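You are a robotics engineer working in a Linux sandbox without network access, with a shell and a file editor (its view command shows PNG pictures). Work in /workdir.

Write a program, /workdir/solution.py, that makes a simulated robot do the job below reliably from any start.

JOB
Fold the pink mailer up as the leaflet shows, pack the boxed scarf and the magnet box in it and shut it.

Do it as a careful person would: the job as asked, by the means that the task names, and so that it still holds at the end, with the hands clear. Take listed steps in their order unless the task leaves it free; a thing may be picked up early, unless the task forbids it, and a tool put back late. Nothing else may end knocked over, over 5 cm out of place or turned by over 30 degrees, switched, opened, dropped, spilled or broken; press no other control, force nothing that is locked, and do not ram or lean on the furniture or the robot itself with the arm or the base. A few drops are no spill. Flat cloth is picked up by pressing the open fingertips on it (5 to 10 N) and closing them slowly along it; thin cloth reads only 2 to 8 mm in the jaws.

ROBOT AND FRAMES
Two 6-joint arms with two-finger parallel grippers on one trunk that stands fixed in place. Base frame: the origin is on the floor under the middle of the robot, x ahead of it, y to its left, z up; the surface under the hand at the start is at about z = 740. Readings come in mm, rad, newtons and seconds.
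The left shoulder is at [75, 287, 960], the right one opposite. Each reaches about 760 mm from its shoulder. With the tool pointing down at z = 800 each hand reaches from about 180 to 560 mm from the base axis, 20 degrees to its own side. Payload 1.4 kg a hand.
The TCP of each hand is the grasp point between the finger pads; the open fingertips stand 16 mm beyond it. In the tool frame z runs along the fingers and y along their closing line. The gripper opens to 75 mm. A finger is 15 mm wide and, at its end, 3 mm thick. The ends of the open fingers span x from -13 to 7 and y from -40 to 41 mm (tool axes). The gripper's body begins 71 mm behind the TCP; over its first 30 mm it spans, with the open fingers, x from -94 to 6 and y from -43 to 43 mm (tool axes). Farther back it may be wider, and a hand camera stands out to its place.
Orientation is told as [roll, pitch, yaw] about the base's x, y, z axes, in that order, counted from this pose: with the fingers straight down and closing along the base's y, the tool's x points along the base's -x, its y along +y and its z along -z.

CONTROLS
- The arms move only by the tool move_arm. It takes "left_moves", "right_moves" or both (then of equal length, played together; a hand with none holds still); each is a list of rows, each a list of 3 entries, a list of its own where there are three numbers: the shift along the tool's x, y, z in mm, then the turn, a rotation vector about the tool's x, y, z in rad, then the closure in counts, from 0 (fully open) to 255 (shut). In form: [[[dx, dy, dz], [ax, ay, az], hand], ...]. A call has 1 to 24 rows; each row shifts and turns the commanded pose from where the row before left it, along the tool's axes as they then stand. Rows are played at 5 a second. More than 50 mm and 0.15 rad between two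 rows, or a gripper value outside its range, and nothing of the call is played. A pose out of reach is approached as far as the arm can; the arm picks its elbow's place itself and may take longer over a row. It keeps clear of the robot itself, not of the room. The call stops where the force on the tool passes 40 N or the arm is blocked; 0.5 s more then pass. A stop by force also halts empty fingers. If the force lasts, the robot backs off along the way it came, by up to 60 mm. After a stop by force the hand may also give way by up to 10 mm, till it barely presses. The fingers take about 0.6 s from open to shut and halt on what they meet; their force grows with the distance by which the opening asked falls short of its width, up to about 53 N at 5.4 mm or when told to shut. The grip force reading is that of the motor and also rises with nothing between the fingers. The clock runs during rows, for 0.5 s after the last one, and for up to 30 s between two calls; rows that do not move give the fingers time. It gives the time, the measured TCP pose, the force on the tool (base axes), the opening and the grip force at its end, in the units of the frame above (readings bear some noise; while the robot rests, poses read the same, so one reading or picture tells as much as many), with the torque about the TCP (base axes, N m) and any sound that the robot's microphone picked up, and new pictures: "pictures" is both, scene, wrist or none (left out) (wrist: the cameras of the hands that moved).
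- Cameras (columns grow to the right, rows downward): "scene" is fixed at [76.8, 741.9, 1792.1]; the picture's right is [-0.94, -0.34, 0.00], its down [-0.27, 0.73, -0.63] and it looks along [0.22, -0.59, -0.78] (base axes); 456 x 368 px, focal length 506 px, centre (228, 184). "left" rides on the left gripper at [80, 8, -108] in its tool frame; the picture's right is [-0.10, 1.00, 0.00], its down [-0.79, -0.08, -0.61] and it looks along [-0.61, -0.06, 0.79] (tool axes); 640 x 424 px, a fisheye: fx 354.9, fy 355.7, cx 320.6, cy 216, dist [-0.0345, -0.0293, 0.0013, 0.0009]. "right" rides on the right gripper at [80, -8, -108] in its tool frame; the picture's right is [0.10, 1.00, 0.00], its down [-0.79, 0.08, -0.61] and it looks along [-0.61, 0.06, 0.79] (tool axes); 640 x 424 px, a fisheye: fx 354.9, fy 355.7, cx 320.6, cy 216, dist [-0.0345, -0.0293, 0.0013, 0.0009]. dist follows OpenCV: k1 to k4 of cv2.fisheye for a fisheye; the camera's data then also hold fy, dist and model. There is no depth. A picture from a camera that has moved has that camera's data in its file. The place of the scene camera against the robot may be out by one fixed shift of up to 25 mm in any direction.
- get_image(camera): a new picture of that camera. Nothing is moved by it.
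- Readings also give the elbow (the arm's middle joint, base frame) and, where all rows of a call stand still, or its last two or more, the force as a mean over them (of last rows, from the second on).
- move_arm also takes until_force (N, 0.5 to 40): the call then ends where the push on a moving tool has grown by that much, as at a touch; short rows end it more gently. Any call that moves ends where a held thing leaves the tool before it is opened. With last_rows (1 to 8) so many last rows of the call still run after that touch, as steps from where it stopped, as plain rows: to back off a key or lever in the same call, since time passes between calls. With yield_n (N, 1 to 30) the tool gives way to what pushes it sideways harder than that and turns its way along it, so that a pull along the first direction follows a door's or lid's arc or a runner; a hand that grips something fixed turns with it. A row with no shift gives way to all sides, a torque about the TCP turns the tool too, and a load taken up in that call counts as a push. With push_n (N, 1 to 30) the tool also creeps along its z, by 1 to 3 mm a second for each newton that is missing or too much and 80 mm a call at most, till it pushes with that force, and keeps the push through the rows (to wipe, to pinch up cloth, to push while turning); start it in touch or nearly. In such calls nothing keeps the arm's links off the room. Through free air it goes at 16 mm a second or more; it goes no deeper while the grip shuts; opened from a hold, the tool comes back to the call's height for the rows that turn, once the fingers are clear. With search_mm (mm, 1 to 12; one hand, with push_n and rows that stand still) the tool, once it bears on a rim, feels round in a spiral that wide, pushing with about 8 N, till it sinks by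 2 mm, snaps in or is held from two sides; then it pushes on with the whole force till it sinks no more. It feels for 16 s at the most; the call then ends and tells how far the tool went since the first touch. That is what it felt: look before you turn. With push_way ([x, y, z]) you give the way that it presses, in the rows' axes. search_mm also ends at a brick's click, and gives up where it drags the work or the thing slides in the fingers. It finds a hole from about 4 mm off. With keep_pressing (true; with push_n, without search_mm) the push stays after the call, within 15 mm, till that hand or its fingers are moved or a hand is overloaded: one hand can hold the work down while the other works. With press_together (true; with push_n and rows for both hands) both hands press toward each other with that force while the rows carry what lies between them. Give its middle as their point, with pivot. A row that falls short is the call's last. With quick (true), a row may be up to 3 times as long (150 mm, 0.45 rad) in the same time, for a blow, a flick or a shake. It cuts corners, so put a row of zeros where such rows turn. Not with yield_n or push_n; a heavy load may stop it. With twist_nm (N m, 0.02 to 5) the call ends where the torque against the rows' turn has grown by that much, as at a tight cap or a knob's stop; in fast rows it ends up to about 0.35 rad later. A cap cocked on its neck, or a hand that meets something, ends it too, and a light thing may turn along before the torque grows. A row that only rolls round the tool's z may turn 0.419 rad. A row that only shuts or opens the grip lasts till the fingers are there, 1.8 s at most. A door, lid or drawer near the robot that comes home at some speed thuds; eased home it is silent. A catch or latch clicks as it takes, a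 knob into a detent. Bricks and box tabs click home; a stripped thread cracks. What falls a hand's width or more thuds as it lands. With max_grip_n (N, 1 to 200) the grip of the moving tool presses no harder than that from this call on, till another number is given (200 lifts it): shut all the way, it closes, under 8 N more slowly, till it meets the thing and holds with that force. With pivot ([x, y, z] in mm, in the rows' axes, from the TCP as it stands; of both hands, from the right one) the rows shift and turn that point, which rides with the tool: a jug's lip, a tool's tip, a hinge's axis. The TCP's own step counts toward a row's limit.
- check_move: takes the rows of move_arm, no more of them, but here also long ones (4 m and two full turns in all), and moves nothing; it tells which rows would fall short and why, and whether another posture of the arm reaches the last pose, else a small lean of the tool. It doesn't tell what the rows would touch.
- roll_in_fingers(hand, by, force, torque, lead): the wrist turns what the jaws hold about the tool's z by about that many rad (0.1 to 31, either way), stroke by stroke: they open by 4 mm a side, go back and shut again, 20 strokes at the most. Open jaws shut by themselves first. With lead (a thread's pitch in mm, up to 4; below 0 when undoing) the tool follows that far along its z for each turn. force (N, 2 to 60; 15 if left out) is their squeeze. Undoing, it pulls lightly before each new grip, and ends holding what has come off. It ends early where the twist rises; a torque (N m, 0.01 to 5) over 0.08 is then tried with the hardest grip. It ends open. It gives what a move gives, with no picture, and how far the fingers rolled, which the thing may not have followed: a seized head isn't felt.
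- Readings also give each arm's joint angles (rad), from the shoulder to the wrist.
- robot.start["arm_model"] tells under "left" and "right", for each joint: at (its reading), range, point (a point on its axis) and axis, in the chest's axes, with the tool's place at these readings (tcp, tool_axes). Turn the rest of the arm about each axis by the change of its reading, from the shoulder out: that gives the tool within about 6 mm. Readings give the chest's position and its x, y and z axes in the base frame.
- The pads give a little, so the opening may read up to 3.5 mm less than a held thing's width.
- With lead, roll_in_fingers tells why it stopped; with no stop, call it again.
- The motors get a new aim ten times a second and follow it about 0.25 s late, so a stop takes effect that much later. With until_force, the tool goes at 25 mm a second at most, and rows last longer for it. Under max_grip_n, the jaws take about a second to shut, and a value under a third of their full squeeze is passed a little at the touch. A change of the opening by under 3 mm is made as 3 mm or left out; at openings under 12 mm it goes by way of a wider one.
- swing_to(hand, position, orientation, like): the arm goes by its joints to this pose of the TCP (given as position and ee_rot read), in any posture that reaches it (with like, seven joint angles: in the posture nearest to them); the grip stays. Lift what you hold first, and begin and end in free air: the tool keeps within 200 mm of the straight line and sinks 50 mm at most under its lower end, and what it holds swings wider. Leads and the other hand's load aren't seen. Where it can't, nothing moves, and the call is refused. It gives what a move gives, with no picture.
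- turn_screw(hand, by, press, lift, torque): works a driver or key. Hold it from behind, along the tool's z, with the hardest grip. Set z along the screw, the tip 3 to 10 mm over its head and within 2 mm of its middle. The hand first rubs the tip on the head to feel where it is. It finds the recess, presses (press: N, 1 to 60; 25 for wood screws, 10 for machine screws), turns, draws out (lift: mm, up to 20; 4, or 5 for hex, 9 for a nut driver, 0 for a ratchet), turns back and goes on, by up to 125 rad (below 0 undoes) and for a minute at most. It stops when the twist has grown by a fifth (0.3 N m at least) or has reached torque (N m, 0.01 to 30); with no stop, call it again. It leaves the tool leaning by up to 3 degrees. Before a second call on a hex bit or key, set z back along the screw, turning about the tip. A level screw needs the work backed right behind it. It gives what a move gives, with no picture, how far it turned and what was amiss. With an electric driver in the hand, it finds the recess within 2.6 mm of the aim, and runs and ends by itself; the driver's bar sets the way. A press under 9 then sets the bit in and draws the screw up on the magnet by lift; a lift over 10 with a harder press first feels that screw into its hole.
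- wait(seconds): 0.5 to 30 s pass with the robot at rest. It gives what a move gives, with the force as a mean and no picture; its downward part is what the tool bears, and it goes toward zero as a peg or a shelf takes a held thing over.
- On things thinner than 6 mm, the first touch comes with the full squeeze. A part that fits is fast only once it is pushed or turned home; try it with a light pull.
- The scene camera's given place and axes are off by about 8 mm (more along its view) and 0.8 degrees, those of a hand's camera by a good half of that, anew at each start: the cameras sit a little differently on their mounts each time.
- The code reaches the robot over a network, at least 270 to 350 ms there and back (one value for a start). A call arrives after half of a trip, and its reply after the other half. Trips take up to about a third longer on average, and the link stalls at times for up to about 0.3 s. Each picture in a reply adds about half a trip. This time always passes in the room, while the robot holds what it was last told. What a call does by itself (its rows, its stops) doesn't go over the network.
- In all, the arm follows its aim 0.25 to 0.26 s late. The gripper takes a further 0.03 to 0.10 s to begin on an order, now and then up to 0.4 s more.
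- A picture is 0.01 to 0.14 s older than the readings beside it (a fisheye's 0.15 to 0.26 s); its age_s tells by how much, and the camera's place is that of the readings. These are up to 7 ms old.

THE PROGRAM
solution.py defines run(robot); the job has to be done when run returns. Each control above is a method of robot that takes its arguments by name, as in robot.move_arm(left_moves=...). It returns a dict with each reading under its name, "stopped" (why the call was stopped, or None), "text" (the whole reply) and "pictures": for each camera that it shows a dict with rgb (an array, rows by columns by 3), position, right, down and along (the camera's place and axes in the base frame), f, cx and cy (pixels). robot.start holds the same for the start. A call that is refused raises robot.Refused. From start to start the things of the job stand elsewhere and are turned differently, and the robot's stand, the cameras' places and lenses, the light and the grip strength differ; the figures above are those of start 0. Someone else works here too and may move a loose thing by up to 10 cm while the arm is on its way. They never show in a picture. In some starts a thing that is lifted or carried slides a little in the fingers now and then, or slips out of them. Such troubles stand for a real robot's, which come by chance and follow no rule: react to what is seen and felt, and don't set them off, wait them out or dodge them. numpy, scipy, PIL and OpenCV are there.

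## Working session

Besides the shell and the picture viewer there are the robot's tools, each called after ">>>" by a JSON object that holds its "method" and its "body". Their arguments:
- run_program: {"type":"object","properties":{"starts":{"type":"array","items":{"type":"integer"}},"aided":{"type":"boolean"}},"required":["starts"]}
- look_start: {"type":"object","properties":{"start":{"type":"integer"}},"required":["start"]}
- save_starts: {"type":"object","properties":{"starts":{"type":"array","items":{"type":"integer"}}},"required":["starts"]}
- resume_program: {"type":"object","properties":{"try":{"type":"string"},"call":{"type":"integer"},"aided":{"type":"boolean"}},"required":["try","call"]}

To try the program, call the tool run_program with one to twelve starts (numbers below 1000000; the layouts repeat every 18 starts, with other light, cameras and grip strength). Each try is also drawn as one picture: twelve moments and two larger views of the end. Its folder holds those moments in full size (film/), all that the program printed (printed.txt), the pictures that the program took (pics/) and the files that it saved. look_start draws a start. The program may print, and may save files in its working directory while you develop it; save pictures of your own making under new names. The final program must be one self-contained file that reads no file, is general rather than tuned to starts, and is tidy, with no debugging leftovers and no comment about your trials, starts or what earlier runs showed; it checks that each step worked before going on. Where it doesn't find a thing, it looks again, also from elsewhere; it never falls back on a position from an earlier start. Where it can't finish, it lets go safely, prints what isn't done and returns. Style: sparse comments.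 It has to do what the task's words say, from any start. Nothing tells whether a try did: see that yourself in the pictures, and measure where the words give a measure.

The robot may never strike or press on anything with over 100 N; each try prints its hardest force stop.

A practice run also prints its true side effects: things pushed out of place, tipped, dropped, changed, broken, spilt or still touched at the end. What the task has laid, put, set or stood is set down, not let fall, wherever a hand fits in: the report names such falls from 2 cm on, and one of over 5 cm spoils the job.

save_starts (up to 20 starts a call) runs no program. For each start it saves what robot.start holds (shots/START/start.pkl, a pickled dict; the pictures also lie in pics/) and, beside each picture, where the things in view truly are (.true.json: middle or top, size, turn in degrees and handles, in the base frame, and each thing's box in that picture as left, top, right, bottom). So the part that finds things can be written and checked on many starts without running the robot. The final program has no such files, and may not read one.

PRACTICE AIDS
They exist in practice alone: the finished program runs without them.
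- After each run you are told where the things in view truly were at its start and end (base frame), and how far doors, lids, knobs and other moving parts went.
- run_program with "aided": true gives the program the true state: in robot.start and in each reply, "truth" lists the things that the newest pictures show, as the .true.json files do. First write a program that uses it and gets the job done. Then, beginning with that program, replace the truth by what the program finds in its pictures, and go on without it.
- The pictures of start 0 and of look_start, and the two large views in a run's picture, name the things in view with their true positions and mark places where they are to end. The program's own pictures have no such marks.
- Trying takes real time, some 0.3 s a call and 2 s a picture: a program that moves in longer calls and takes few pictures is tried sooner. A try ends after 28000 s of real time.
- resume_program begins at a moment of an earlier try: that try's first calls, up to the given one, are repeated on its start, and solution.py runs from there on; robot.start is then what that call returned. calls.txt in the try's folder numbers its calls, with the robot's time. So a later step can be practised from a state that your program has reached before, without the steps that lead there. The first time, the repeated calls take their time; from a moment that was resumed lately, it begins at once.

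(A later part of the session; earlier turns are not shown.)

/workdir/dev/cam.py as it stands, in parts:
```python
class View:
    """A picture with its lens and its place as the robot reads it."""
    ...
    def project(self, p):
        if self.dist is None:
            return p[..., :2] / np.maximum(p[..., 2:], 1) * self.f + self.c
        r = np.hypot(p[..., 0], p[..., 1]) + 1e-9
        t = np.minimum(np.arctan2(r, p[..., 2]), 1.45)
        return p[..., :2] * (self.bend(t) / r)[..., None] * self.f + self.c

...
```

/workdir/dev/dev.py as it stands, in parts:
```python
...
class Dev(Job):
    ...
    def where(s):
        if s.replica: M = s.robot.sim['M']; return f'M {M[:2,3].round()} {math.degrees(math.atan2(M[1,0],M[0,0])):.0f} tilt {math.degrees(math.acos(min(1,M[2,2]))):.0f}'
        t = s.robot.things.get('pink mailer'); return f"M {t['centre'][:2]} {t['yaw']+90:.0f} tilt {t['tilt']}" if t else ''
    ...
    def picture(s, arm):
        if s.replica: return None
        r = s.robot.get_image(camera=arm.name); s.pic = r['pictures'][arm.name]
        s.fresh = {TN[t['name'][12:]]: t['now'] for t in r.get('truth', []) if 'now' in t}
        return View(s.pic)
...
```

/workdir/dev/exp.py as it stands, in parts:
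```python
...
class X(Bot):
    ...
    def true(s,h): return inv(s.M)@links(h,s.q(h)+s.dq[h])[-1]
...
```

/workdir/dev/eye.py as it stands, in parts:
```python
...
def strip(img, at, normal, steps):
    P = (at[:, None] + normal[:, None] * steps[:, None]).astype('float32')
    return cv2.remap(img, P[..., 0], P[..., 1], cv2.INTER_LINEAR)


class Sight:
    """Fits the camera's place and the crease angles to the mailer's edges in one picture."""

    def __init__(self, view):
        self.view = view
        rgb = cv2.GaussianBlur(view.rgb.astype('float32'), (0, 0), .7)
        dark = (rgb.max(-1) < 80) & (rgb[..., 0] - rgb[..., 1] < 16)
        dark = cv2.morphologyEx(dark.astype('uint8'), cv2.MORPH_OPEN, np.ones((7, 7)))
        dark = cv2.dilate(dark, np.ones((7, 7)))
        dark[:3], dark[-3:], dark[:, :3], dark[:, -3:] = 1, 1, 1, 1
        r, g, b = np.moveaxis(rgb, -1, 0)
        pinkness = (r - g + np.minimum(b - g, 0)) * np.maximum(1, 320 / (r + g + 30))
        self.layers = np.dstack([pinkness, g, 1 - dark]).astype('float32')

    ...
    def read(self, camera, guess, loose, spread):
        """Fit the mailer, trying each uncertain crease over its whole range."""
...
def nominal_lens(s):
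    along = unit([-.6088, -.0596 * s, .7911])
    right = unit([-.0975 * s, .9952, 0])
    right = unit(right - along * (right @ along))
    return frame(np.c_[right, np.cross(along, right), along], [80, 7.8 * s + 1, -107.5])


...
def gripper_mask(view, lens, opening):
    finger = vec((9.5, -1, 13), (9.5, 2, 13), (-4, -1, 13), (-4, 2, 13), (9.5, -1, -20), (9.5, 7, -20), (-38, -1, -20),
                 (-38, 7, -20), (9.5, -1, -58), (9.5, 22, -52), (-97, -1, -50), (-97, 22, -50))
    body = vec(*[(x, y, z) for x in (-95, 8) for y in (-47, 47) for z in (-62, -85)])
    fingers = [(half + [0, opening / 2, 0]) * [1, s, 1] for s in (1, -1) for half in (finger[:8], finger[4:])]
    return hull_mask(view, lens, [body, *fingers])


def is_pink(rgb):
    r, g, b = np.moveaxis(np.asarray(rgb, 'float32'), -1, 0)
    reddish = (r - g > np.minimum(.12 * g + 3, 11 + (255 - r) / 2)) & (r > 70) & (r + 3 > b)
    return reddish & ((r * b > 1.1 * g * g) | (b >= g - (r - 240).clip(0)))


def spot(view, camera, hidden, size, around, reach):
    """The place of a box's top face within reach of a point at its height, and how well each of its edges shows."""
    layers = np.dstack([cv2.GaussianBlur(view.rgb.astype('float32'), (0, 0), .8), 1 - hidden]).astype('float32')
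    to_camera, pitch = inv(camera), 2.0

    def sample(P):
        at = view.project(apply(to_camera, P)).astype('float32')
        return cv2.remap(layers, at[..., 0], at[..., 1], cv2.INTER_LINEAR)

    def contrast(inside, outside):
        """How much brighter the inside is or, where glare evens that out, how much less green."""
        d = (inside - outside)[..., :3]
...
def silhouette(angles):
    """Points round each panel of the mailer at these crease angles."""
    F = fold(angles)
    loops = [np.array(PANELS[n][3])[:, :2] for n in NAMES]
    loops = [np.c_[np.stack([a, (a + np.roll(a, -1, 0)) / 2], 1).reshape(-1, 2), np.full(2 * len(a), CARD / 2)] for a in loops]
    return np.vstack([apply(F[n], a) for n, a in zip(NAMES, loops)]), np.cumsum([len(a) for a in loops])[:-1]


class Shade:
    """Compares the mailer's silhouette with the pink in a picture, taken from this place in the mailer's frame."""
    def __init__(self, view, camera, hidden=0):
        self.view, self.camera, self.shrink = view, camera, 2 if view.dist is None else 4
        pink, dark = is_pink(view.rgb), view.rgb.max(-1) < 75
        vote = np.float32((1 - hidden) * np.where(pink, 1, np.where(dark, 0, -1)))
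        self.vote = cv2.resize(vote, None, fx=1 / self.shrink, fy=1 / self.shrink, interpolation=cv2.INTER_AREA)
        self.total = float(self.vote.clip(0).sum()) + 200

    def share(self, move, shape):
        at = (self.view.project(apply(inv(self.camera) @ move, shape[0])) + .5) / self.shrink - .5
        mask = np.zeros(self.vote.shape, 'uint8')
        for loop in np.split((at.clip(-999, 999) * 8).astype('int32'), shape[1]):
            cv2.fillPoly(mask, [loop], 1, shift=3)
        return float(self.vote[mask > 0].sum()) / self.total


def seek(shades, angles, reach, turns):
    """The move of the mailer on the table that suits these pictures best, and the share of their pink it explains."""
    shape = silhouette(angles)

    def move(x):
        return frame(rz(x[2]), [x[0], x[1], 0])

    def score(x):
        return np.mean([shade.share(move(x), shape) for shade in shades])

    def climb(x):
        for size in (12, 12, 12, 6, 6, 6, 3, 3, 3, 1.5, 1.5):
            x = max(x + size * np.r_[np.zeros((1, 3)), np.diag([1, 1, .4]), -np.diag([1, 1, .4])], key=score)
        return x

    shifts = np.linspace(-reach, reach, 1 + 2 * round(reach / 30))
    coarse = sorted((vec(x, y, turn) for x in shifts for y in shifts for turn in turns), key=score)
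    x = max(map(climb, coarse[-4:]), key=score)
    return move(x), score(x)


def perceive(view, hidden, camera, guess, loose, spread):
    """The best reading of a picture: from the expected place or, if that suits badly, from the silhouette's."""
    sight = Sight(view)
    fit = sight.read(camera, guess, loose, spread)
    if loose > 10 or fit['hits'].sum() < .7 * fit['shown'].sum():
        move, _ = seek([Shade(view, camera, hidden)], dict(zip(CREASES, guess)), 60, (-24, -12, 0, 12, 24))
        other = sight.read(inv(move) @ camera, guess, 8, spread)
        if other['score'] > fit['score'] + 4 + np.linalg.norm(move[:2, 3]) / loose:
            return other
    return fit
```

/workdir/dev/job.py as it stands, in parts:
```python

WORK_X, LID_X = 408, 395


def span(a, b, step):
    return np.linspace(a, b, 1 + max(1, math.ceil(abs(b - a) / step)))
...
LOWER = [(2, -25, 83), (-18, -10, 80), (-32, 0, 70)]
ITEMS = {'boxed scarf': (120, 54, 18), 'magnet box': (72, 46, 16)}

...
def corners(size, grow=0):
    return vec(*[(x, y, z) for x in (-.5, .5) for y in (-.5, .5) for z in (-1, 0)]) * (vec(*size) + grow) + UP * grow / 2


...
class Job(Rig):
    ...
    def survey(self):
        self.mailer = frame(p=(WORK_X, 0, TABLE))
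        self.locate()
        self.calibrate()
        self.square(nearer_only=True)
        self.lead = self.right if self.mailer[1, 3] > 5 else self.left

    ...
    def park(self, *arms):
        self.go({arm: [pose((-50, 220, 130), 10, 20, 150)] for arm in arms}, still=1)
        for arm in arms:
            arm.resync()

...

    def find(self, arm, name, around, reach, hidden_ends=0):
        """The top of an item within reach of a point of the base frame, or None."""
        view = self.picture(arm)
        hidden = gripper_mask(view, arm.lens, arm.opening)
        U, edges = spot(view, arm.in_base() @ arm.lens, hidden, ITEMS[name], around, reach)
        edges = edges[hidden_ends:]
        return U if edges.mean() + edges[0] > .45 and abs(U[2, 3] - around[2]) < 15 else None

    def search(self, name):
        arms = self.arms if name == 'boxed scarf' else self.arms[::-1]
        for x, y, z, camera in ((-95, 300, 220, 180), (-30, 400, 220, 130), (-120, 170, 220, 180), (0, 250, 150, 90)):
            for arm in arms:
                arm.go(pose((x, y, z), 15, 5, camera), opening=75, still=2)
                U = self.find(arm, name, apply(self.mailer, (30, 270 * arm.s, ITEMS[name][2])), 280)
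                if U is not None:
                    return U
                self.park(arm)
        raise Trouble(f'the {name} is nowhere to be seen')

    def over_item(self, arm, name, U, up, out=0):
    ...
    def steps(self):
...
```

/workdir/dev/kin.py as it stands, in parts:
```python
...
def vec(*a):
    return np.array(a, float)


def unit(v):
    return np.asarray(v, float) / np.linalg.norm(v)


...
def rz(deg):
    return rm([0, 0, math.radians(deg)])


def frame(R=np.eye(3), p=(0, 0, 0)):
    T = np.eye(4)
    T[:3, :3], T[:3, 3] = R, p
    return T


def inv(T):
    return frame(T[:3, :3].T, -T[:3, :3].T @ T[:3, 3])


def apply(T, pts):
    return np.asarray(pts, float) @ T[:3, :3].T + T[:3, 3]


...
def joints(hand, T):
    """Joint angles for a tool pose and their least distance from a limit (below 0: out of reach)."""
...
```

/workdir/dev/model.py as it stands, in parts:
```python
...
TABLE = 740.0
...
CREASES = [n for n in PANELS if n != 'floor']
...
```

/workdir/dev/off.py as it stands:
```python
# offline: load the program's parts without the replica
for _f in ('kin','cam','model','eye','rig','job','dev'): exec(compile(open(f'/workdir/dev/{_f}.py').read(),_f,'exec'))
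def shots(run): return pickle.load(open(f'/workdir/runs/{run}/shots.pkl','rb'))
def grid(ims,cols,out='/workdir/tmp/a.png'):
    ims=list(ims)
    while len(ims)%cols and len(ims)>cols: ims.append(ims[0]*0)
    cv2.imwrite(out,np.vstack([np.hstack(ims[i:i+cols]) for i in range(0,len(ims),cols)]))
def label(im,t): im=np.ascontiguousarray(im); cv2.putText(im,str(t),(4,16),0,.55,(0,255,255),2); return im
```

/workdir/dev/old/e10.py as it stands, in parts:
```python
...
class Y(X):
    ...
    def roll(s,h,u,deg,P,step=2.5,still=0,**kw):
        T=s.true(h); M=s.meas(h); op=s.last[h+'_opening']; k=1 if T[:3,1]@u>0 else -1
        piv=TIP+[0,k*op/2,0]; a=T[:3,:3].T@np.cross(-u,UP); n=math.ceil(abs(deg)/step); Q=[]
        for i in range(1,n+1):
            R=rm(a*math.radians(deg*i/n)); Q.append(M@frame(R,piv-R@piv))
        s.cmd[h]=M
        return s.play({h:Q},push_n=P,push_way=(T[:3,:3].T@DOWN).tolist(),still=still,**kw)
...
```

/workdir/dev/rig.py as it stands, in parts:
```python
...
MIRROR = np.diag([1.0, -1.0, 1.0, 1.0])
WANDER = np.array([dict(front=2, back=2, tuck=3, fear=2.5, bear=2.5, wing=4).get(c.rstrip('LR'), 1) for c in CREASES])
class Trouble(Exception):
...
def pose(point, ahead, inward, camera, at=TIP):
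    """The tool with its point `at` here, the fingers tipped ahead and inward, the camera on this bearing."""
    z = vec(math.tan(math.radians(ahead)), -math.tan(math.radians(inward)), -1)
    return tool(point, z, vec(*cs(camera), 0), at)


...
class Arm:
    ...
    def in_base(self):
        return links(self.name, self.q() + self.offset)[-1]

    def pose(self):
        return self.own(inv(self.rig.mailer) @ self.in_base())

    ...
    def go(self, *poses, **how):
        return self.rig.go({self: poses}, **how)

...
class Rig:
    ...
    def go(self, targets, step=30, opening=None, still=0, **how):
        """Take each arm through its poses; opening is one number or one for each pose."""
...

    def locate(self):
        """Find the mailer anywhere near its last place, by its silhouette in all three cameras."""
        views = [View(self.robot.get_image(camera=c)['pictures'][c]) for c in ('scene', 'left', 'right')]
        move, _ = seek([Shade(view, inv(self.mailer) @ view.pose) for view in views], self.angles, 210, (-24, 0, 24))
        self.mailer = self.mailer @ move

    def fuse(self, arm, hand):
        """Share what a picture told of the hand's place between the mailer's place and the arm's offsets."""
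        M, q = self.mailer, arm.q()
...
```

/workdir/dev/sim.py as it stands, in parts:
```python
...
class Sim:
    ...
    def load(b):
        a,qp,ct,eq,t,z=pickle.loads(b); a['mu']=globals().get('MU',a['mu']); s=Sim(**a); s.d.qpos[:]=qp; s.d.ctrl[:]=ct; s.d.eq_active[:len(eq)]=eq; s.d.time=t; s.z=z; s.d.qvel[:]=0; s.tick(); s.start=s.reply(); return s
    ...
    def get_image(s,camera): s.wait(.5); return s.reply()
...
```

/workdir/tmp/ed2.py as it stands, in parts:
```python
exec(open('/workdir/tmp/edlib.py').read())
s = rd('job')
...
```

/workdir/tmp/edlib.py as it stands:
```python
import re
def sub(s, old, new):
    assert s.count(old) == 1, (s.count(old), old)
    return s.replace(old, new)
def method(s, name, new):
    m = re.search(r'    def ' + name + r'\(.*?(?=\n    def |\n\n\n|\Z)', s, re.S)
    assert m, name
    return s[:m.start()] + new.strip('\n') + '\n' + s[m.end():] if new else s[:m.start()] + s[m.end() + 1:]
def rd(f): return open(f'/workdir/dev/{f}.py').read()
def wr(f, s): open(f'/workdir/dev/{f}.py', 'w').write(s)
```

View /workdir/tmp/a.png

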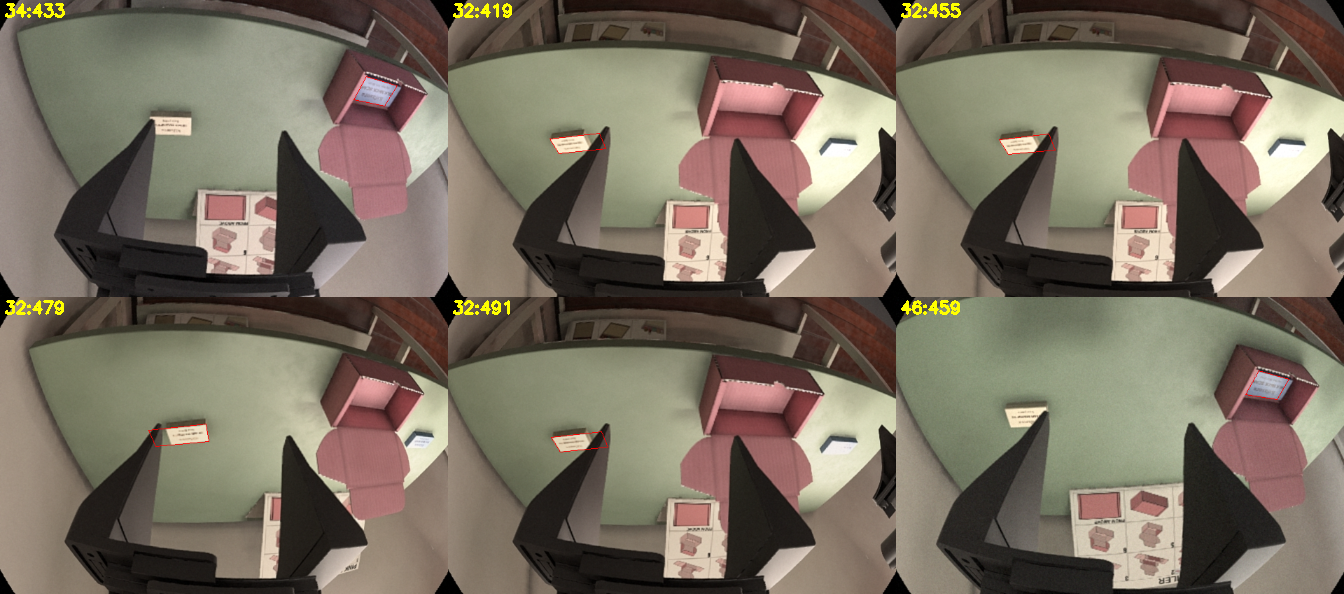

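```bash
cd /workdir; cat > tmp/f5.py <<'E'
exec(open('/workdir/dev/off.py').read())
import json
L=[]
for n in range(100,118):
    T={t['name']:t for c in ('left','right','scene') for t in json.load(open(f'/workdir/shots/{n}/pics/000_{c}.true.json'))['things']}
    y=T['pink mailer']['centre'][1]; y=y if abs(y)<=62 else np.clip(y,-50,50)
    for k in ITEMS:
        if k in T: t=T[k]; L.append((k,frame(p=(400,y,740)),frame(rz(t['yaw']),[*t['centre'][:2],740+ITEMS[k][2]])))
pic=pickle.load(open('/workdir/shots/100/start.pkl','rb'))['pictures']['left']; v=View(pic)
masks={(s,o):gripper_mask(v,nominal_lens(s),o) for s in (1,-1) for o in (0,75)}
def test(x,y,z,ahead,inward,cam,o):
    ok={k:0 for k in ITEMS}; sl=9; gl=[]
    for k,M,U in L:
        s=1 if k=='boxed scarf' else -1
        T=pose((x,y,z),ahead,inward,cam); T=M@(T if s>0 else MIRROR@T@MIRROR); C=T@nominal_lens(s); sl=min(sl,joints('left' if s>0 else 'right',T)[1])
        P=corners(ITEMS[k],10)[[1,3,7,5]]; P=np.vstack([P,(P+np.roll(P,1,0))/2])
        at=v.project(apply(inv(C)@U,P)).round().astype(int)
        inside=((at>5)&(at<[635,419])).all()
        ok[k]+=bool(inside and not masks[s,o][at[:,1],at[:,0]].any())
        d=unit(U[:3,3]-C[:3,3]); 
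        if s>0: gl.append(math.degrees(math.acos(d@unit([1,.2,-1]))))
    print((x,y,z,ahead,inward,cam,o),ok,'slack',round(sl,2),'glare',np.percentile(gl,[0,50,100]).round())
for c in [(-95,300,220,15,5,180,75),(-30,400,220,15,5,130,75),(-120,170,220,15,5,180,75),(0,250,150,15,5,90,75),(60,320,230,-10,5,180,75),(80,320,220,-5,5,180,75),(60,330,220,0,0,180,75),(40,330,230,5,0,180,75),(100,330,210,0,0,180,75),(100,330,210,5,0,160,75),(60,330,230,5,0,160,75),(60,300,230,10,0,120,75),(60,280,230,10,-5,90,75),(60,250,230,10,-5,90,75),(60,220,220,10,-10,90,75),(60,400,220,10,10,90,75)]: test(*c)
E
python tmp/f5.py
```

```text
(-95, 300, 220, 15, 5, 180, 75) {'boxed scarf': 11, 'magnet box': 16} slack 0.45 glare [ 2.  8. 17.]
(-30, 400, 220, 15, 5, 130, 75) {'boxed scarf': 18, 'magnet box': 18} slack 0.43 glare [25. 34. 46.]
(-120, 170, 220, 15, 5, 180, 75) {'boxed scarf': 8, 'magnet box': 12} slack 0.47 glare [ 3. 11. 17.]
(0, 250, 150, 15, 5, 90, 75) {'boxed scarf': 0, 'magnet box': 0} slack 0.59 glare [15. 29. 49.]
(60, 320, 230, -10, 5, 180, 75) {'boxed scarf': 11, 'magnet box': 14} slack -0.47 glare [27. 37. 52.]
(80, 320, 220, -5, 5, 180, 75) {'boxed scarf': 10, 'magnet box': 9} slack -0.38 glare [27. 38. 54.]
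(60, 330, 220, 0, 0, 180, 75) {'boxed scarf': 12, 'magnet box': 10} slack -0.1 glare [22. 33. 49.]
(40, 330, 230, 5, 0, 180, 75) {'boxed scarf': 12, 'magnet box': 10} slack 0.1 glare [18. 29. 44.]
(100, 330, 210, 0, 0, 180, 75) {'boxed scarf': 8, 'magnet box': 7} slack -0.28 glare [28. 39. 56.]
(100, 330, 210, 5, 0, 160, 75) {'boxed scarf': 6, 'magnet box': 5} slack -0.06 glare [28. 40. 57.]
(60, 330, 230, 5, 0, 160, 75) {'boxed scarf': 9, 'magnet box': 10} slack 0.06 glare [23. 35. 50.]
(60, 300, 230, 10, 0, 120, 75) {'boxed scarf': 1, 'magnet box': 1} slack 0.26 glare [28. 39. 55.]
(60, 280, 230, 10, -5, 90, 75) {'boxed scarf': 2, 'magnet box': 1} slack 0.27 glare [33. 44. 59.]
(60, 250, 230, 10, -5, 90, 75) {'boxed scarf': 0, 'magnet box': 1} slack 0.24 glare [32. 43. 58.]
(60, 220, 220, 10, -10, 90, 75) {'boxed scarf': 0, 'magnet box': 0} slack 0.18 glare [31. 42. 58.]
(60, 400, 220, 10, 10, 90, 75) {'boxed scarf': 14, 'magnet box': 15} slack 0.13 glare [43. 56. 68.]
```

```bash
cd /workdir; python - <<'E'
exec(open('/workdir/tmp/edlib.py').read())
s=rd('eye')
s=sub(s,'''    P = (at[:, None] + normal[:, None] * steps[:, None]).astype('float32')
    return cv2.remap(img, P[..., 0], P[..., 1], cv2.INTER_LINEAR)
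''','''    P = (at[:, None] + normal[:, None] * steps[:, None]).astype('float32')
    return cv2.remap(img, P[..., 0], P[..., 1], cv2.INTER_LINEAR) if len(P) else np.zeros((0, len(steps), 3))
''')
s=sub(s,'''        dark = (rgb.max(-1) < 80) & (rgb[..., 0] - rgb[..., 1] < 16)
        dark = cv2.morphologyEx(dark.astype('uint8'), cv2.MORPH_OPEN, np.ones((7, 7)))
        dark = cv2.dilate(dark, np.ones((7, 7)))
        dark[:3], dark[-3:], dark[:, :3], dark[:, -3:] = 1, 1, 1, 1
''','''        dark = (rgb.max(-1) < 80) & (rgb[..., 0] - rgb[..., 1] < 16)
        dark = cv2.morphologyEx(dark.astype('uint8'), cv2.MORPH_OPEN, np.ones((7, 7)))
        blind = cv2.dilate(dark, np.ones((7, 7))) | glare(rgb)
        blind[:3], blind[-3:], blind[:, :3], blind[:, -3:] = 1, 1, 1, 1
''')
s=sub(s,'np.dstack([pinkness, g, 1 - dark])','np.dstack([pinkness, g, 1 - blind])')
s=sub(s,'''class Sight:
''','''def glare(rgb):
    """1 where the picture is white all round."""
    return cv2.erode(np.uint8(rgb.min(-1) > 246), np.ones((11, 11)))


class Sight:
''')
s=sub(s,'''        pink, dark = is_pink(view.rgb), view.rgb.max(-1) < 75
        vote = np.float32((1 - hidden) * np.where(pink, 1, np.where(dark, 0, -1)))
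''','''        r, g, b = np.moveaxis(cv2.GaussianBlur(view.rgb.astype('float32'), (0, 0), 1), -1, 0)
        pale = (g > 170) & (r > g + 4) & (b > g - 4)
        unclear = (view.rgb.max(-1) < 75) | (view.rgb.min(-1) > 246)
        vote = np.float32((1 - hidden) * np.select([is_pink(view.rgb), pale, unclear], [1, .3, 0], -1))
''')
s=sub(s,'''        return float(self.vote[mask > 0].sum()) / self.total
''','''        inside = self.vote[mask > 0]
        return float(inside.clip(0).sum() / (self.total - 2 * inside.clip(None, 0).sum()))
''')
s=sub(s,'''    layers = np.dstack([cv2.GaussianBlur(view.rgb.astype('float32'), (0, 0), .8), 1 - hidden]).astype('float32')
''','''    rgb = cv2.GaussianBlur(view.rgb.astype('float32'), (0, 0), .8)
    layers = np.dstack([rgb, 1 - hidden]).astype('float32')
''') if 0 else s
wr('eye',s)
s=rd('rig')
s=method(s,'locate','''
    def locate(self):
        """Find the mailer anywhere before the robot, by its silhouette in all three cameras."""
        views = [View(self.robot.get_image(camera=c)['pictures'][c]) for c in ('scene', 'left', 'right')]
        middle = frame(p=(WORK_X, 0, TABLE))
        move, _ = seek([Shade(view, inv(middle) @ view.pose) for view in views], self.angles, (120, 210), (-24, 0, 24))
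        self.mailer = middle @ move
''')
s=sub(s,"TRUNK =","WORK_X, LID_X = 408, 395\nTRUNK =")
wr('rig',s)
s=rd('eye')
s=sub(s,'''    shifts = np.linspace(-reach, reach, 1 + 2 * round(reach / 30))
    coarse = sorted((vec(x, y, turn) for x in shifts for y in shifts for turn in turns), key=score)
''','''    xs, ys = (np.arange(-far, far + 1, 30) for far in reach)
    coarse = sorted((vec(x, y, turn) for x in xs for y in ys for turn in turns), key=score)
''')
s=sub(s,"dict(zip(CREASES, guess)), 60, (-24","dict(zip(CREASES, guess)), (60, 60), (-24")
wr('eye',s)
s=rd('job')
s=sub(s,"WORK_X, LID_X = 408, 395\n\n\n","")
s=sub(s,'''        self.mailer = frame(p=(WORK_X, 0, TABLE))
        self.locate()
''','''        self.locate()
''')
s=method(s,'find','''
    def find(self, arm, name, around, reach, hidden_ends=0):
        """The top of an item within reach of a point of the base frame, or None."""
        view = self.picture(arm)
        hidden = gripper_mask(view, arm.lens, arm.opening)
        U, edges = spot(view, arm.in_base() @ arm.lens, hidden, ITEMS[name], around, reach)
        edges = edges[hidden_ends:]
        shows = edges.mean() + edges[0] > .45 or (len(edges) == 4 and edges[0] > -.1 and edges[1] > .35)
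        return U if shows and abs(U[2, 3] - around[2]) < 12 + reach / 20 else None
''')
s=method(s,'search','''
    def search(self, name):
        for arm in self.arms if name == 'boxed scarf' else self.arms[::-1]:
            for point, ahead, inward, camera in SEARCH:
                arm.go(pose(point, ahead, inward, camera), opening=75, still=2)
                U = self.find(arm, name, apply(self.mailer, (50, 330 * arm.s, ITEMS[name][2])), 230)
                if U is not None:
                    return U
            self.park(arm)
        raise Trouble(f'the {name} is nowhere to be seen')
''')
s=sub(s,"ITEMS = {",'''SEARCH = [((-30, 400, 220), 15, 5, 130), ((50, 400, 220), 10, 10, 90), ((30, 330, 230), 6, 0, 180),
          ((-95, 300, 220), 15, 5, 180), ((-30, 470, 200), 15, -5, 130), ((-20, 230, 170), 15, 5, 110)]
ITEMS = {''')
wr('job',s)
E
cat > tmp/g1.py <<'E'
import sys,os,time
os.environ['OMP_NUM_THREADS']=os.environ['OPENBLAS_NUM_THREADS']='1'
exec(open('/workdir/dev/off.py').read()); cv2.setNumThreads(1)
import json
t0=time.time(); out=[]
for n in ([39,32]+list(range(100,158)))[int(sys.argv[1])::2]:
    st=pickle.load(open(f'/workdir/shots/{n}/start.pkl','rb'))
    T={t['name']:t for c in ('left','right','scene') for t in json.load(open(f'/workdir/shots/{n}/pics/000_{c}.true.json'))['things']}
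    views=[View(st['pictures'][c]) for c in ('scene','left','right')]; M=frame(p=(WORK_X,0,TABLE))
    sh=[Shade(v,inv(M)@v.pose) for v in views]; A=dict.fromkeys(CREASES,0.)
    move,q=seek(sh,A,(120,210),(-24,0,24)); M2=M@move
    txt=f"{n} err {(M2[:2,3]-T['pink mailer']['centre'][:2]).round()} {math.degrees(math.asin(M2[1,0])):.0f} q {q:.2f} {[round(s.share(move,silhouette(A)),2) for s in sh]}"
    if n in (39,32,102,103,115,123,127,146,133,136):
        v=views[1]; f=perceive(v,gripper_mask(v,nominal_lens(1),75),inv(M2)@v.pose,np.zeros(len(CREASES)),15,np.hypot(1,WANDER)); txt+=f" hits {f['hits'].sum():.0f}/{f['shown'].sum():.0f}"
    print(txt)
print(time.time()-t0)
E
(python tmp/g1.py 0 > tmp/o1.txt & python tmp/g1.py 1 > tmp/o2.txt & wait); cat tmp/o1.txt tmp/o2.txt
```

```text
39 err [ -5. -12.] 1 q 0.48 [0.67, 0.3, 0.47] hits 263/446
100 err [16. -5.] -2 q 0.52 [0.58, 0.31, 0.66]
102 err [-8.  8.] 0 q 0.50 [0.71, 0.31, 0.48] hits 311/453
104 err [ 16. -32.] 0 q 0.39 [0.67, 0.19, 0.3]
106 err [ 14. -13.] 0 q 0.49 [0.6, 0.21, 0.66]
108 err [-1. -1.] 1 q 0.67 [0.51, 0.7, 0.81]
110 err [2. 0.] 0 q 0.66 [0.52, 0.69, 0.76]
112 err [  0. -20.] 1 q 0.68 [0.59, 0.83, 0.61]
114 err [ -6. -18.] -1 q 0.66 [0.47, 0.78, 0.71]
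116 err [6. 4.] 0 q 0.75 [0.71, 0.83, 0.69]
118 err [7. 1.] -1 q 0.56 [0.46, 0.65, 0.57]
120 err [-4. -9.] 1 q 0.45 [0.67, 0.16, 0.51]
122 err [-7. -3.] 0 q 0.40 [0.68, 0.11, 0.4]
124 err [-13. -50.] 2 q 0.42 [0.4, 0.29, 0.59]
126 err [4. 6.] 0 q 0.72 [0.62, 0.74, 0.81]
128 err [-3.  0.] 0 q 0.58 [0.49, 0.51, 0.72]
130 err [-8. -6.] 1 q 0.59 [0.41, 0.65, 0.7]
132 err [  2. -10.] 0 q 0.65 [0.59, 0.67, 0.7]
134 err [5. 4.] -1 q 0.66 [0.5, 0.76, 0.71]
136 err [ 2. 10.] 1 q 0.64 [0.73, 0.62, 0.58] hits 388/442
138 err [-16.  18.] 0 q 0.62 [0.72, 0.56, 0.59]
140 err [2. 9.] 0 q 0.49 [0.66, 0.28, 0.53]
142 err [-7.  2.] 0 q 0.49 [0.74, 0.23, 0.5]
144 err [-6.  6.] 1 q 0.76 [0.63, 0.82, 0.82]
146 err [-3.  0.] -1 q 0.60 [0.62, 0.45, 0.73] hits 316/459
148 err [-13.   0.] -1 q 0.70 [0.6, 0.7, 0.81]
150 err [12. -8.] -4 q 0.67 [0.57, 0.65, 0.79]
152 err [8. 4.] 0 q 0.73 [0.63, 0.88, 0.68]
154 err [ 13. -16.] -1 q 0.54 [0.64, 0.37, 0.59]
156 err [-12.   3.] 0 q 0.46 [0.57, 0.23, 0.59]
11.721036911010742
32 err [5. 2.] 1 q 0.38 [0.68, 0.1, 0.35] hits 258/355
101 err [ 9. 24.] 2 q 0.60 [0.43, 0.54, 0.83]
103 err [-1. -0.] 0 q 0.53 [0.64, 0.32, 0.65] hits 246/419
105 err [ 8. 19.] 0 q 0.65 [0.64, 0.59, 0.73]
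107 err [-6.  7.] 0 q 0.62 [0.44, 0.72, 0.7]
109 err [-5.  4.] 0 q 0.64 [0.66, 0.66, 0.61]
111 err [  4. -23.] 1 q 0.55 [0.64, 0.58, 0.43]
113 err [ 4. -3.] -2 q 0.49 [0.47, 0.27, 0.73]
115 err [-2.  8.] 0 q 0.62 [0.65, 0.58, 0.63] hits 353/460
117 err [-8. -6.] 0 q 0.46 [0.32, 0.32, 0.72]
119 err [ 0. 16.] 1 q 0.54 [0.62, 0.26, 0.72]
121 err [ 5. 10.] 1 q 0.42 [0.71, 0.14, 0.4]
123 err [13.  1.] 0 q 0.55 [0.7, 0.53, 0.41] hits 316/464
125 err [-17.  13.] 0 q 0.41 [0.52, 0.1, 0.61]
127 err [ 1. -4.] -1 q 0.53 [0.57, 0.4, 0.63] hits 296/424
129 err [-2. -8.] 2 q 0.59 [0.56, 0.69, 0.53]
131 err [14. -2.] 0 q 0.52 [0.74, 0.17, 0.66]
133 err [ 3. -2.] 1 q 0.65 [0.63, 0.71, 0.59] hits 395/459
135 err [ 9. -4.] 0 q 0.69 [0.6, 0.81, 0.66]
137 err [-3. 30.] 2 q 0.61 [0.35, 0.66, 0.82]
139 err [0. 7.] -1 q 0.49 [0.58, 0.19, 0.69]
141 err [-11.   2.] 0 q 0.49 [0.64, 0.35, 0.47]
143 err [ 2. -2.] 0 q 0.54 [0.72, 0.36, 0.52]
145 err [ 1. -5.] 0 q 0.60 [0.58, 0.58, 0.64]
147 err [-11.  -8.] 0 q 0.64 [0.71, 0.61, 0.59]
149 err [  7. -22.] -5 q 0.33 [0.36, 0.01, 0.62]
151 err [ 2. -2.] 1 q 0.66 [0.43, 0.82, 0.72]
153 err [  4. -10.] 0 q 0.46 [0.54, 0.18, 0.66]
155 err [-6. 17.] 3 q 0.48 [0.53, 0.16, 0.76]
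157 err [11. 16.] 1 q 0.42 [0.72, 0.11, 0.41]
12.01260781288147
```

```bash
cd /workdir; cat tmp/v.sh; W=170 sh tmp/v.sh 044_start36 first_ears | head -60
```

```text
# v.sh run from to
sed -n "/=== $2/,/=== ${3:-zzz}/p" runs/$1/out.txt | sed 's/\.0\b//g; s/ tilt 0//; s/ moved \[[^]]*\]//; s/ est .*//; s/wing[LR]-[0-9]* //; s/  */ /g; s/\[ /[/g; s/fear/f/g; s/bear/b/g; s/outer/o/g; s/inner/i/g; s/top/t/g; s/front/F/; s/back/B/; s/, /,/g' | cut -c1-${W:-190}
=== first_ears call 178 t 348 fL94 fR-19 bR-15 F74 bL91 B71
 180 l look 204/218 tip [-14.1 51.8 18. ] fL94 fR-19 bR-15 F74 bL91 B71 M [424,-95] -1
 186 r look 294/343 WRONG fL95/85 tip [-2.4 190.9 120.5] fL85 fR-19 bR-15 F74 bL91 B71 M [424,-95] -1
 188 r nudged tip [-59.5 73.8 44.1] o 0 g 0 F [-5.3,1.5,2] fL81 fR12 bR-15 F91 bL91 B71 M [424,-95] -1
 191 r look 352/405 WRONG fL96/81 fR-19/2 tip [0.7 190.2 122.6] fL81 fR2 bR-15 F91 bL91 B71 M [424,-95] -1
 193 r look 141/191 WRONG fL96/80 fR-17/2 tip [-93.5 143.7 31.2] fL80 fR2 bR-15 F91 bL91 B71 M [424,-95] -1
 197 r look 141/184 WRONG fL96/80 tip [-26.8 106.5 19. ] fL80 fR62 bR-15 F91 bL91 B71 M [425,-96] -1
 203 r swept tip [-43. 57.5 21.3] o 0 g 0 F [0.8,-0.3,-3.8] fL80 fR169 bR-15 F91 bL91 B71 M [425,-96] -1
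 207 r look 327/418 WRONG fL94/80 F97/80 fR109/100 tip [-1.1 182.4 124.2] fL80 fR100 bR-15 front80 bL91 B71 M [425,-96] -1
 209 r nudged tip [44.3 112.2 123.3] o 0 g 0 F [8.8,-0.7,-0.2] fL80 fR100 bR-15 F80 bL91 B92 lid5 wingR8 M [425,-96] -1
 212 r look 331/438 WRONG fL93/80 F95/80 fR110/100 tip [-2.6 183.9 123.1] fL80 fR100 bR-15 front80 bL91 B89 M [425,-96] -1
 214 r look 117/124 WRONG fL93/80 F95/80 tip [84.5 147.5 36.6] fL80 fR100 bR-15 front80 bL91 B89 M [425,-96] -1
 218 r look 104/132 WRONG fL93/80 fR107/100 F94/80 tip [28.6 105. 24.6] fL80 fR100 bR61 front80 bL91 B92 M [425,-97] -1
 223 r swept tip [43.3 56.5 26.8] o 0 g 0 F [-0.5,-2.4,2.5] fL80 fR100 bR154 F80 bL91 B69 M [425,-97] -1
 227 r look 288/364 WRONG fL94/80 F91/80 fR109/100 tip [8.1 187.5 115.2] fL80 fR100 bR91 front80 bL91 B69 M [426,-97] -1
 229 r nudged tip [50.5 114.6 116.1] o 0 g 0 F [8.2,-0.7,0.1] fL80 fR100 bR91 F80 bL91 B92 lid2 wingR5 M [426,-97] -1
 232 r look 277/338 WRONG fL98/80 F88/80 tip [6.2 188. 117.2] fL80 fR100 bR91 front80 bL91 B89 M [426,-97] -1
 234 r look 139/168 WRONG fL98/80 F88/80 tip [6.9 204.6 29.4] fL80 fR100 bR91 front80 bL91 B89 M [426,-97] -1
 239 r down tip [0.1 196.1 6.2] o 55.9 g 0 F [2.5,0,5.9] fL80 fR100 bR91 F80 bL91 B89 M [426,-98] -1
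 240 r preloaded tip [0.4 184.8 3.3] o 56.5 g 3 F [-3.8,-6.4,7] fL80 fR100 bR91 F80 bL91 B89 M [426,-98] -1
 242 r pried tip [2. 146.3 83.5] o 56.1 g 0 F [-0.4,-3.4,-3.3] fL80 tR34 iR14 oR18 fR100 bR91 F80 bL91 B89 M [426,-98] -1
 244 r look 168/207 WRONG fL100/80 tip [-2.9 202.9 90.2] fL80 tR12 oR18 fR100 bR91 F80 bL91 B89 M [426,-98] -1
 246 r look 271/306 WRONG fL100/80 bL96/91 tip [-7.7 229.6 20.1] fL80 tR12 oR2 fR100 bR91 F80 bL91 B89 M [427,-98] -1
 249 r roll tip [-15.6 100.8 74.7] o 64.5 g 1 F [3.2,-1.7,-0.1] fL80 tR34 iR7 oR86 fR100 bR91 F80 bL91 B89 M [428,-97] 0
 250 r look 206/231 WRONG fL100/80 tip [-20.3 106.7 72.9] fL80 tR34 iR7 oR86 fR100 bR91 F80 bL91 B89 M [428,-97] 0
 251 r roll tip [-10.8 76. 13.1] o 28.2 g 1 F [-0.7,-0.3,4.2] fL80 tR68 iR92 oR90 fR92 bR91 F80 bL91 B89 M [429,-97] 0
 252 r roll tip [-9.3 83.7 19.7] o 11.4 g 2 F [2.8,1.1,-6] fL80 tR63 iR114 oR90 fR90 bR90 F81 bL91 B89 M [429,-97] 0
 253 r pinched tip [-8.9 85.3 19.9] o 8.6 g 35 F [-1.6,-1.9,0] fL80 tR64 iR116 oR90 fR90 bR90 F81 bL91 B89 M [429,-97] 0
 254 r slid 12 tip [-9.4 84.7 18.1] o 8.6 g 34 F [3.3,1.2,5.6] fL80 tR64 iR116 oR90 fR90 bR90 F81 bL91 B89 M [429,-97] 0
 255 r slid 20 tip [-9.4 84.7 17. ] o 8.6 g 35 F [2.4,1,10.1] fL80 tR64 iR116 oR90 fR90 bR90 F81 bL91 B89 M [429,-97] 0
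 256 r slid 26 tip [-9.2 85.3 15.5] o 8.6 g 35 F [-4.6,-1.1,23.4] fL80 tR65 iR115 oR90 fR90 bR90 F81 bL91 B89 M [429,-97] 0
 261 r look 142/148 WRONG fL103/80 iR60/68 tR48/38 tip [-28.1 81. 81.6] fL80 tR38 iR68 oR52 fR89 bR90 F81 bL91 B89 M [429,-97] 0
 265 r roll tip [-10.6 74.9 12.9] o 29.7 g 0 F [-3.7,-1.1,2] fL80 tR58 iR102 oR89 fR89 bR91 F82 bL91 B89 M [429,-98] 0
 266 r roll tip [-7.8 82.9 22.5] o 11.4 g 1 F [-0.2,0.6,-4.2] fL80 tR62 iR115 oR90 fR90 bR90 F82 bL91 B89 M [430,-98] 0
 267 r pinched tip [-8. 83.8 22.5] o 8.8 g 15 F [4.3,1.6,-1.1] fL80 tR63 iR117 oR90 fR90 bR90 F82 bL91 B89 M [430,-98] 0
 268 r slid 12 tip [-8.3 84.9 19.3] o 8.8 g 15 F [0.9,0.5,8.1] fL80 tR67 iR113 oR90 fR90 bR90 F82 bL91 B89 M [430,-98] 0
 269 r slid 20 tip [-7.3 84.7 16. ] o 9 g 15 F [-1.1,0.6,13] fL80 tR68 iR112 oR90 fR90 bR90 F82 bL91 B89 M [430,-98] 0
 270 r slid 26 tip [-5.9 84.9 9.4] o 9 g 17 F [-6.3,-0.5,23.6] fL80 tR69 iR111 oR90 fR90 bR90 F82 bL91 B89 M [430,-98] 0
 275 r look 144/150 WRONG fL104/80 iR61/69 tR48/38 tip [-27.9 81.6 83.3] fL80 tR38 iR69 oR51 fR88 bR89 F82 bL91 B89 M [430,-98] 0
 279 r roll tip [-9.6 75.7 14. ] o 29.7 g 0 F [-4.5,-0.9,2] fL80 tR58 iR103 oR89 fR89 bR90 F82 bL91 B89 M [430,-98] 0
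 280 r roll tip [-7.8 82.7 22.6] o 13.9 g 0 F [1.6,1.3,-3.9] fL80 tR61 iR114 oR90 fR90 bR90 F82 bL91 B89 M [430,-98] 0
 281 r pinched tip [-7.9 83.1 22.8] o 8.8 g 14 F [-2.3,-0.5,0.8] fL80 tR62 iR118 oR90 fR90 bR90 F82 bL91 B89 M [430,-98] 0
 282 r slid 12 tip [-7.7 85.3 19.4] o 9 g 15 F [0.9,2.1,7.7] fL79 tR69 iR111 oR90 fR90 bR90 F82 bL91 B89 M [430,-98] 0
 283 r slid 20 tip [-6.8 85.2 15.4] o 9 g 15 F [-0.6,0.5,11.8] fL79 tR70 iR110 oR90 fR90 bR90 F82 bL91 B89 M [431,-99] 0
 284 r slid 26 tip [-5.5 85.3 8.1] o 9.5 g 16 F [-5.1,-0.7,23] fL79 tR72 iR109 oR90 fR90 bR90 F82 bL91 B89 M [431,-99] 0
 289 r look 118/134 WRONG fL104/79 tR78/70 iR102/109 tip [-29.2 82.4 85.6] fL79 tR70 iR109 oR90 fR90 bR90 F82 bL91 B89 M [431,-99] 0
 293 r ridge 5 tip [-25.8 80.4 67.6] o 1.3 g 0 F [-1.1,0.1,11.1] fL79 tR69 iR110 oR90 fR90 bR90 F82 bL91 B89 M [431,-99] 0
 294 r ridge 11 tip [-25.5 81. 67.7] o 1.3 g 0 F [1.4,0.6,12.5] fL79 tR69 iR110 oR90 fR90 bR90 F82 bL91 B89 M [431,-99] 0
 295 r ridge 17 tip [-26.1 80.6 66.6] o 1.3 g 0 F [0,-1.3,19.6] fL78 tR69 iR110 oR90 fR90 bR90 F82 bL91 B89 M [431,-99] 0
 296 r ridge 22 tip [-26.3 80.8 66.1] o 1.3 g 0 F [-2.4,-1.4,23.2] fL78 tR69 iR110 oR90 fR90 bR90 F82 bL91 B89 M [431,-99] 0
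 299 r roll tip [-11.5 77.6 10.4] o 29.7 g 0 F [-3.7,-1.2,1.7] fL78 tR58 iR105 oR89 fR89 bR90 F82 bL91 B89 M [431,-99] 0
 300 r roll tip [-7.7 82.6 19.7] o 13.2 g 0 F [3.5,1.7,-0.5] fL78 tR60 iR116 oR90 fR90 bR90 F82 bL91 B89 M [431,-99] 0
 301 r pinched tip [-7.9 84. 19.5] o 8.6 g 32 F [2.4,1.8,-0.6] fL78 tR61 iR118 oR90 fR90 bR90 F82 bL91 B89 M [431,-99] 0
 302 r slid 12 tip [-8.1 85.3 18.7] o 8.6 g 31 F [5.9,3.4,4.1] fL77 tR62 iR118 oR90 fR90 bR90 F82 bL91 B89 M [431,-99] 0
 303 r slid 20 tip [-8.2 85.2 17.2] o 8.8 g 32 F [-0.3,1.6,13.6] fL77 tR63 iR117 oR90 fR90 bR90 F82 bL91 B89 M [431,-99] 0
 304 r slid 26 tip [-8.4 85.4 15.3] o 8.8 g 32 F [-6.3,0.1,26.6] fL76 tR64 iR116 oR90 fR90 bR90 F82 bL91 B89 M [432,-99] 0
 309 r look 156/170 WRONG fL104/76 iR62/70 tR49/38 tip [-27.4 81.8 81.5] fL76 tR38 iR70 oR52 fR88 bR90 F82 bL91 B89 M [432,-99] 0
 312 r roll tip [-10.8 75.7 13.6] o 29.7 g 0 F [-4.6,-1.1,2.6] fL76 tR57 iR103 oR89 fR89 bR90 F82 bL91 B89 M [432,-100] 0
 313 r roll tip [-7.4 82.7 21.7] o 12.8 g 1 F [0.5,0.8,-5] fL76 tR60 iR115 oR90 fR90 bR90 F82 bL91 B89 M [432,-100] 0
 314 r pinched tip [-8. 83.5 21.9] o 8.6 g 28 F [5.6,3.1,0.5] fL76 tR61 iR118 oR90 fR90 bR90 F82 bL91 B89 M [432,-100] 0
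```

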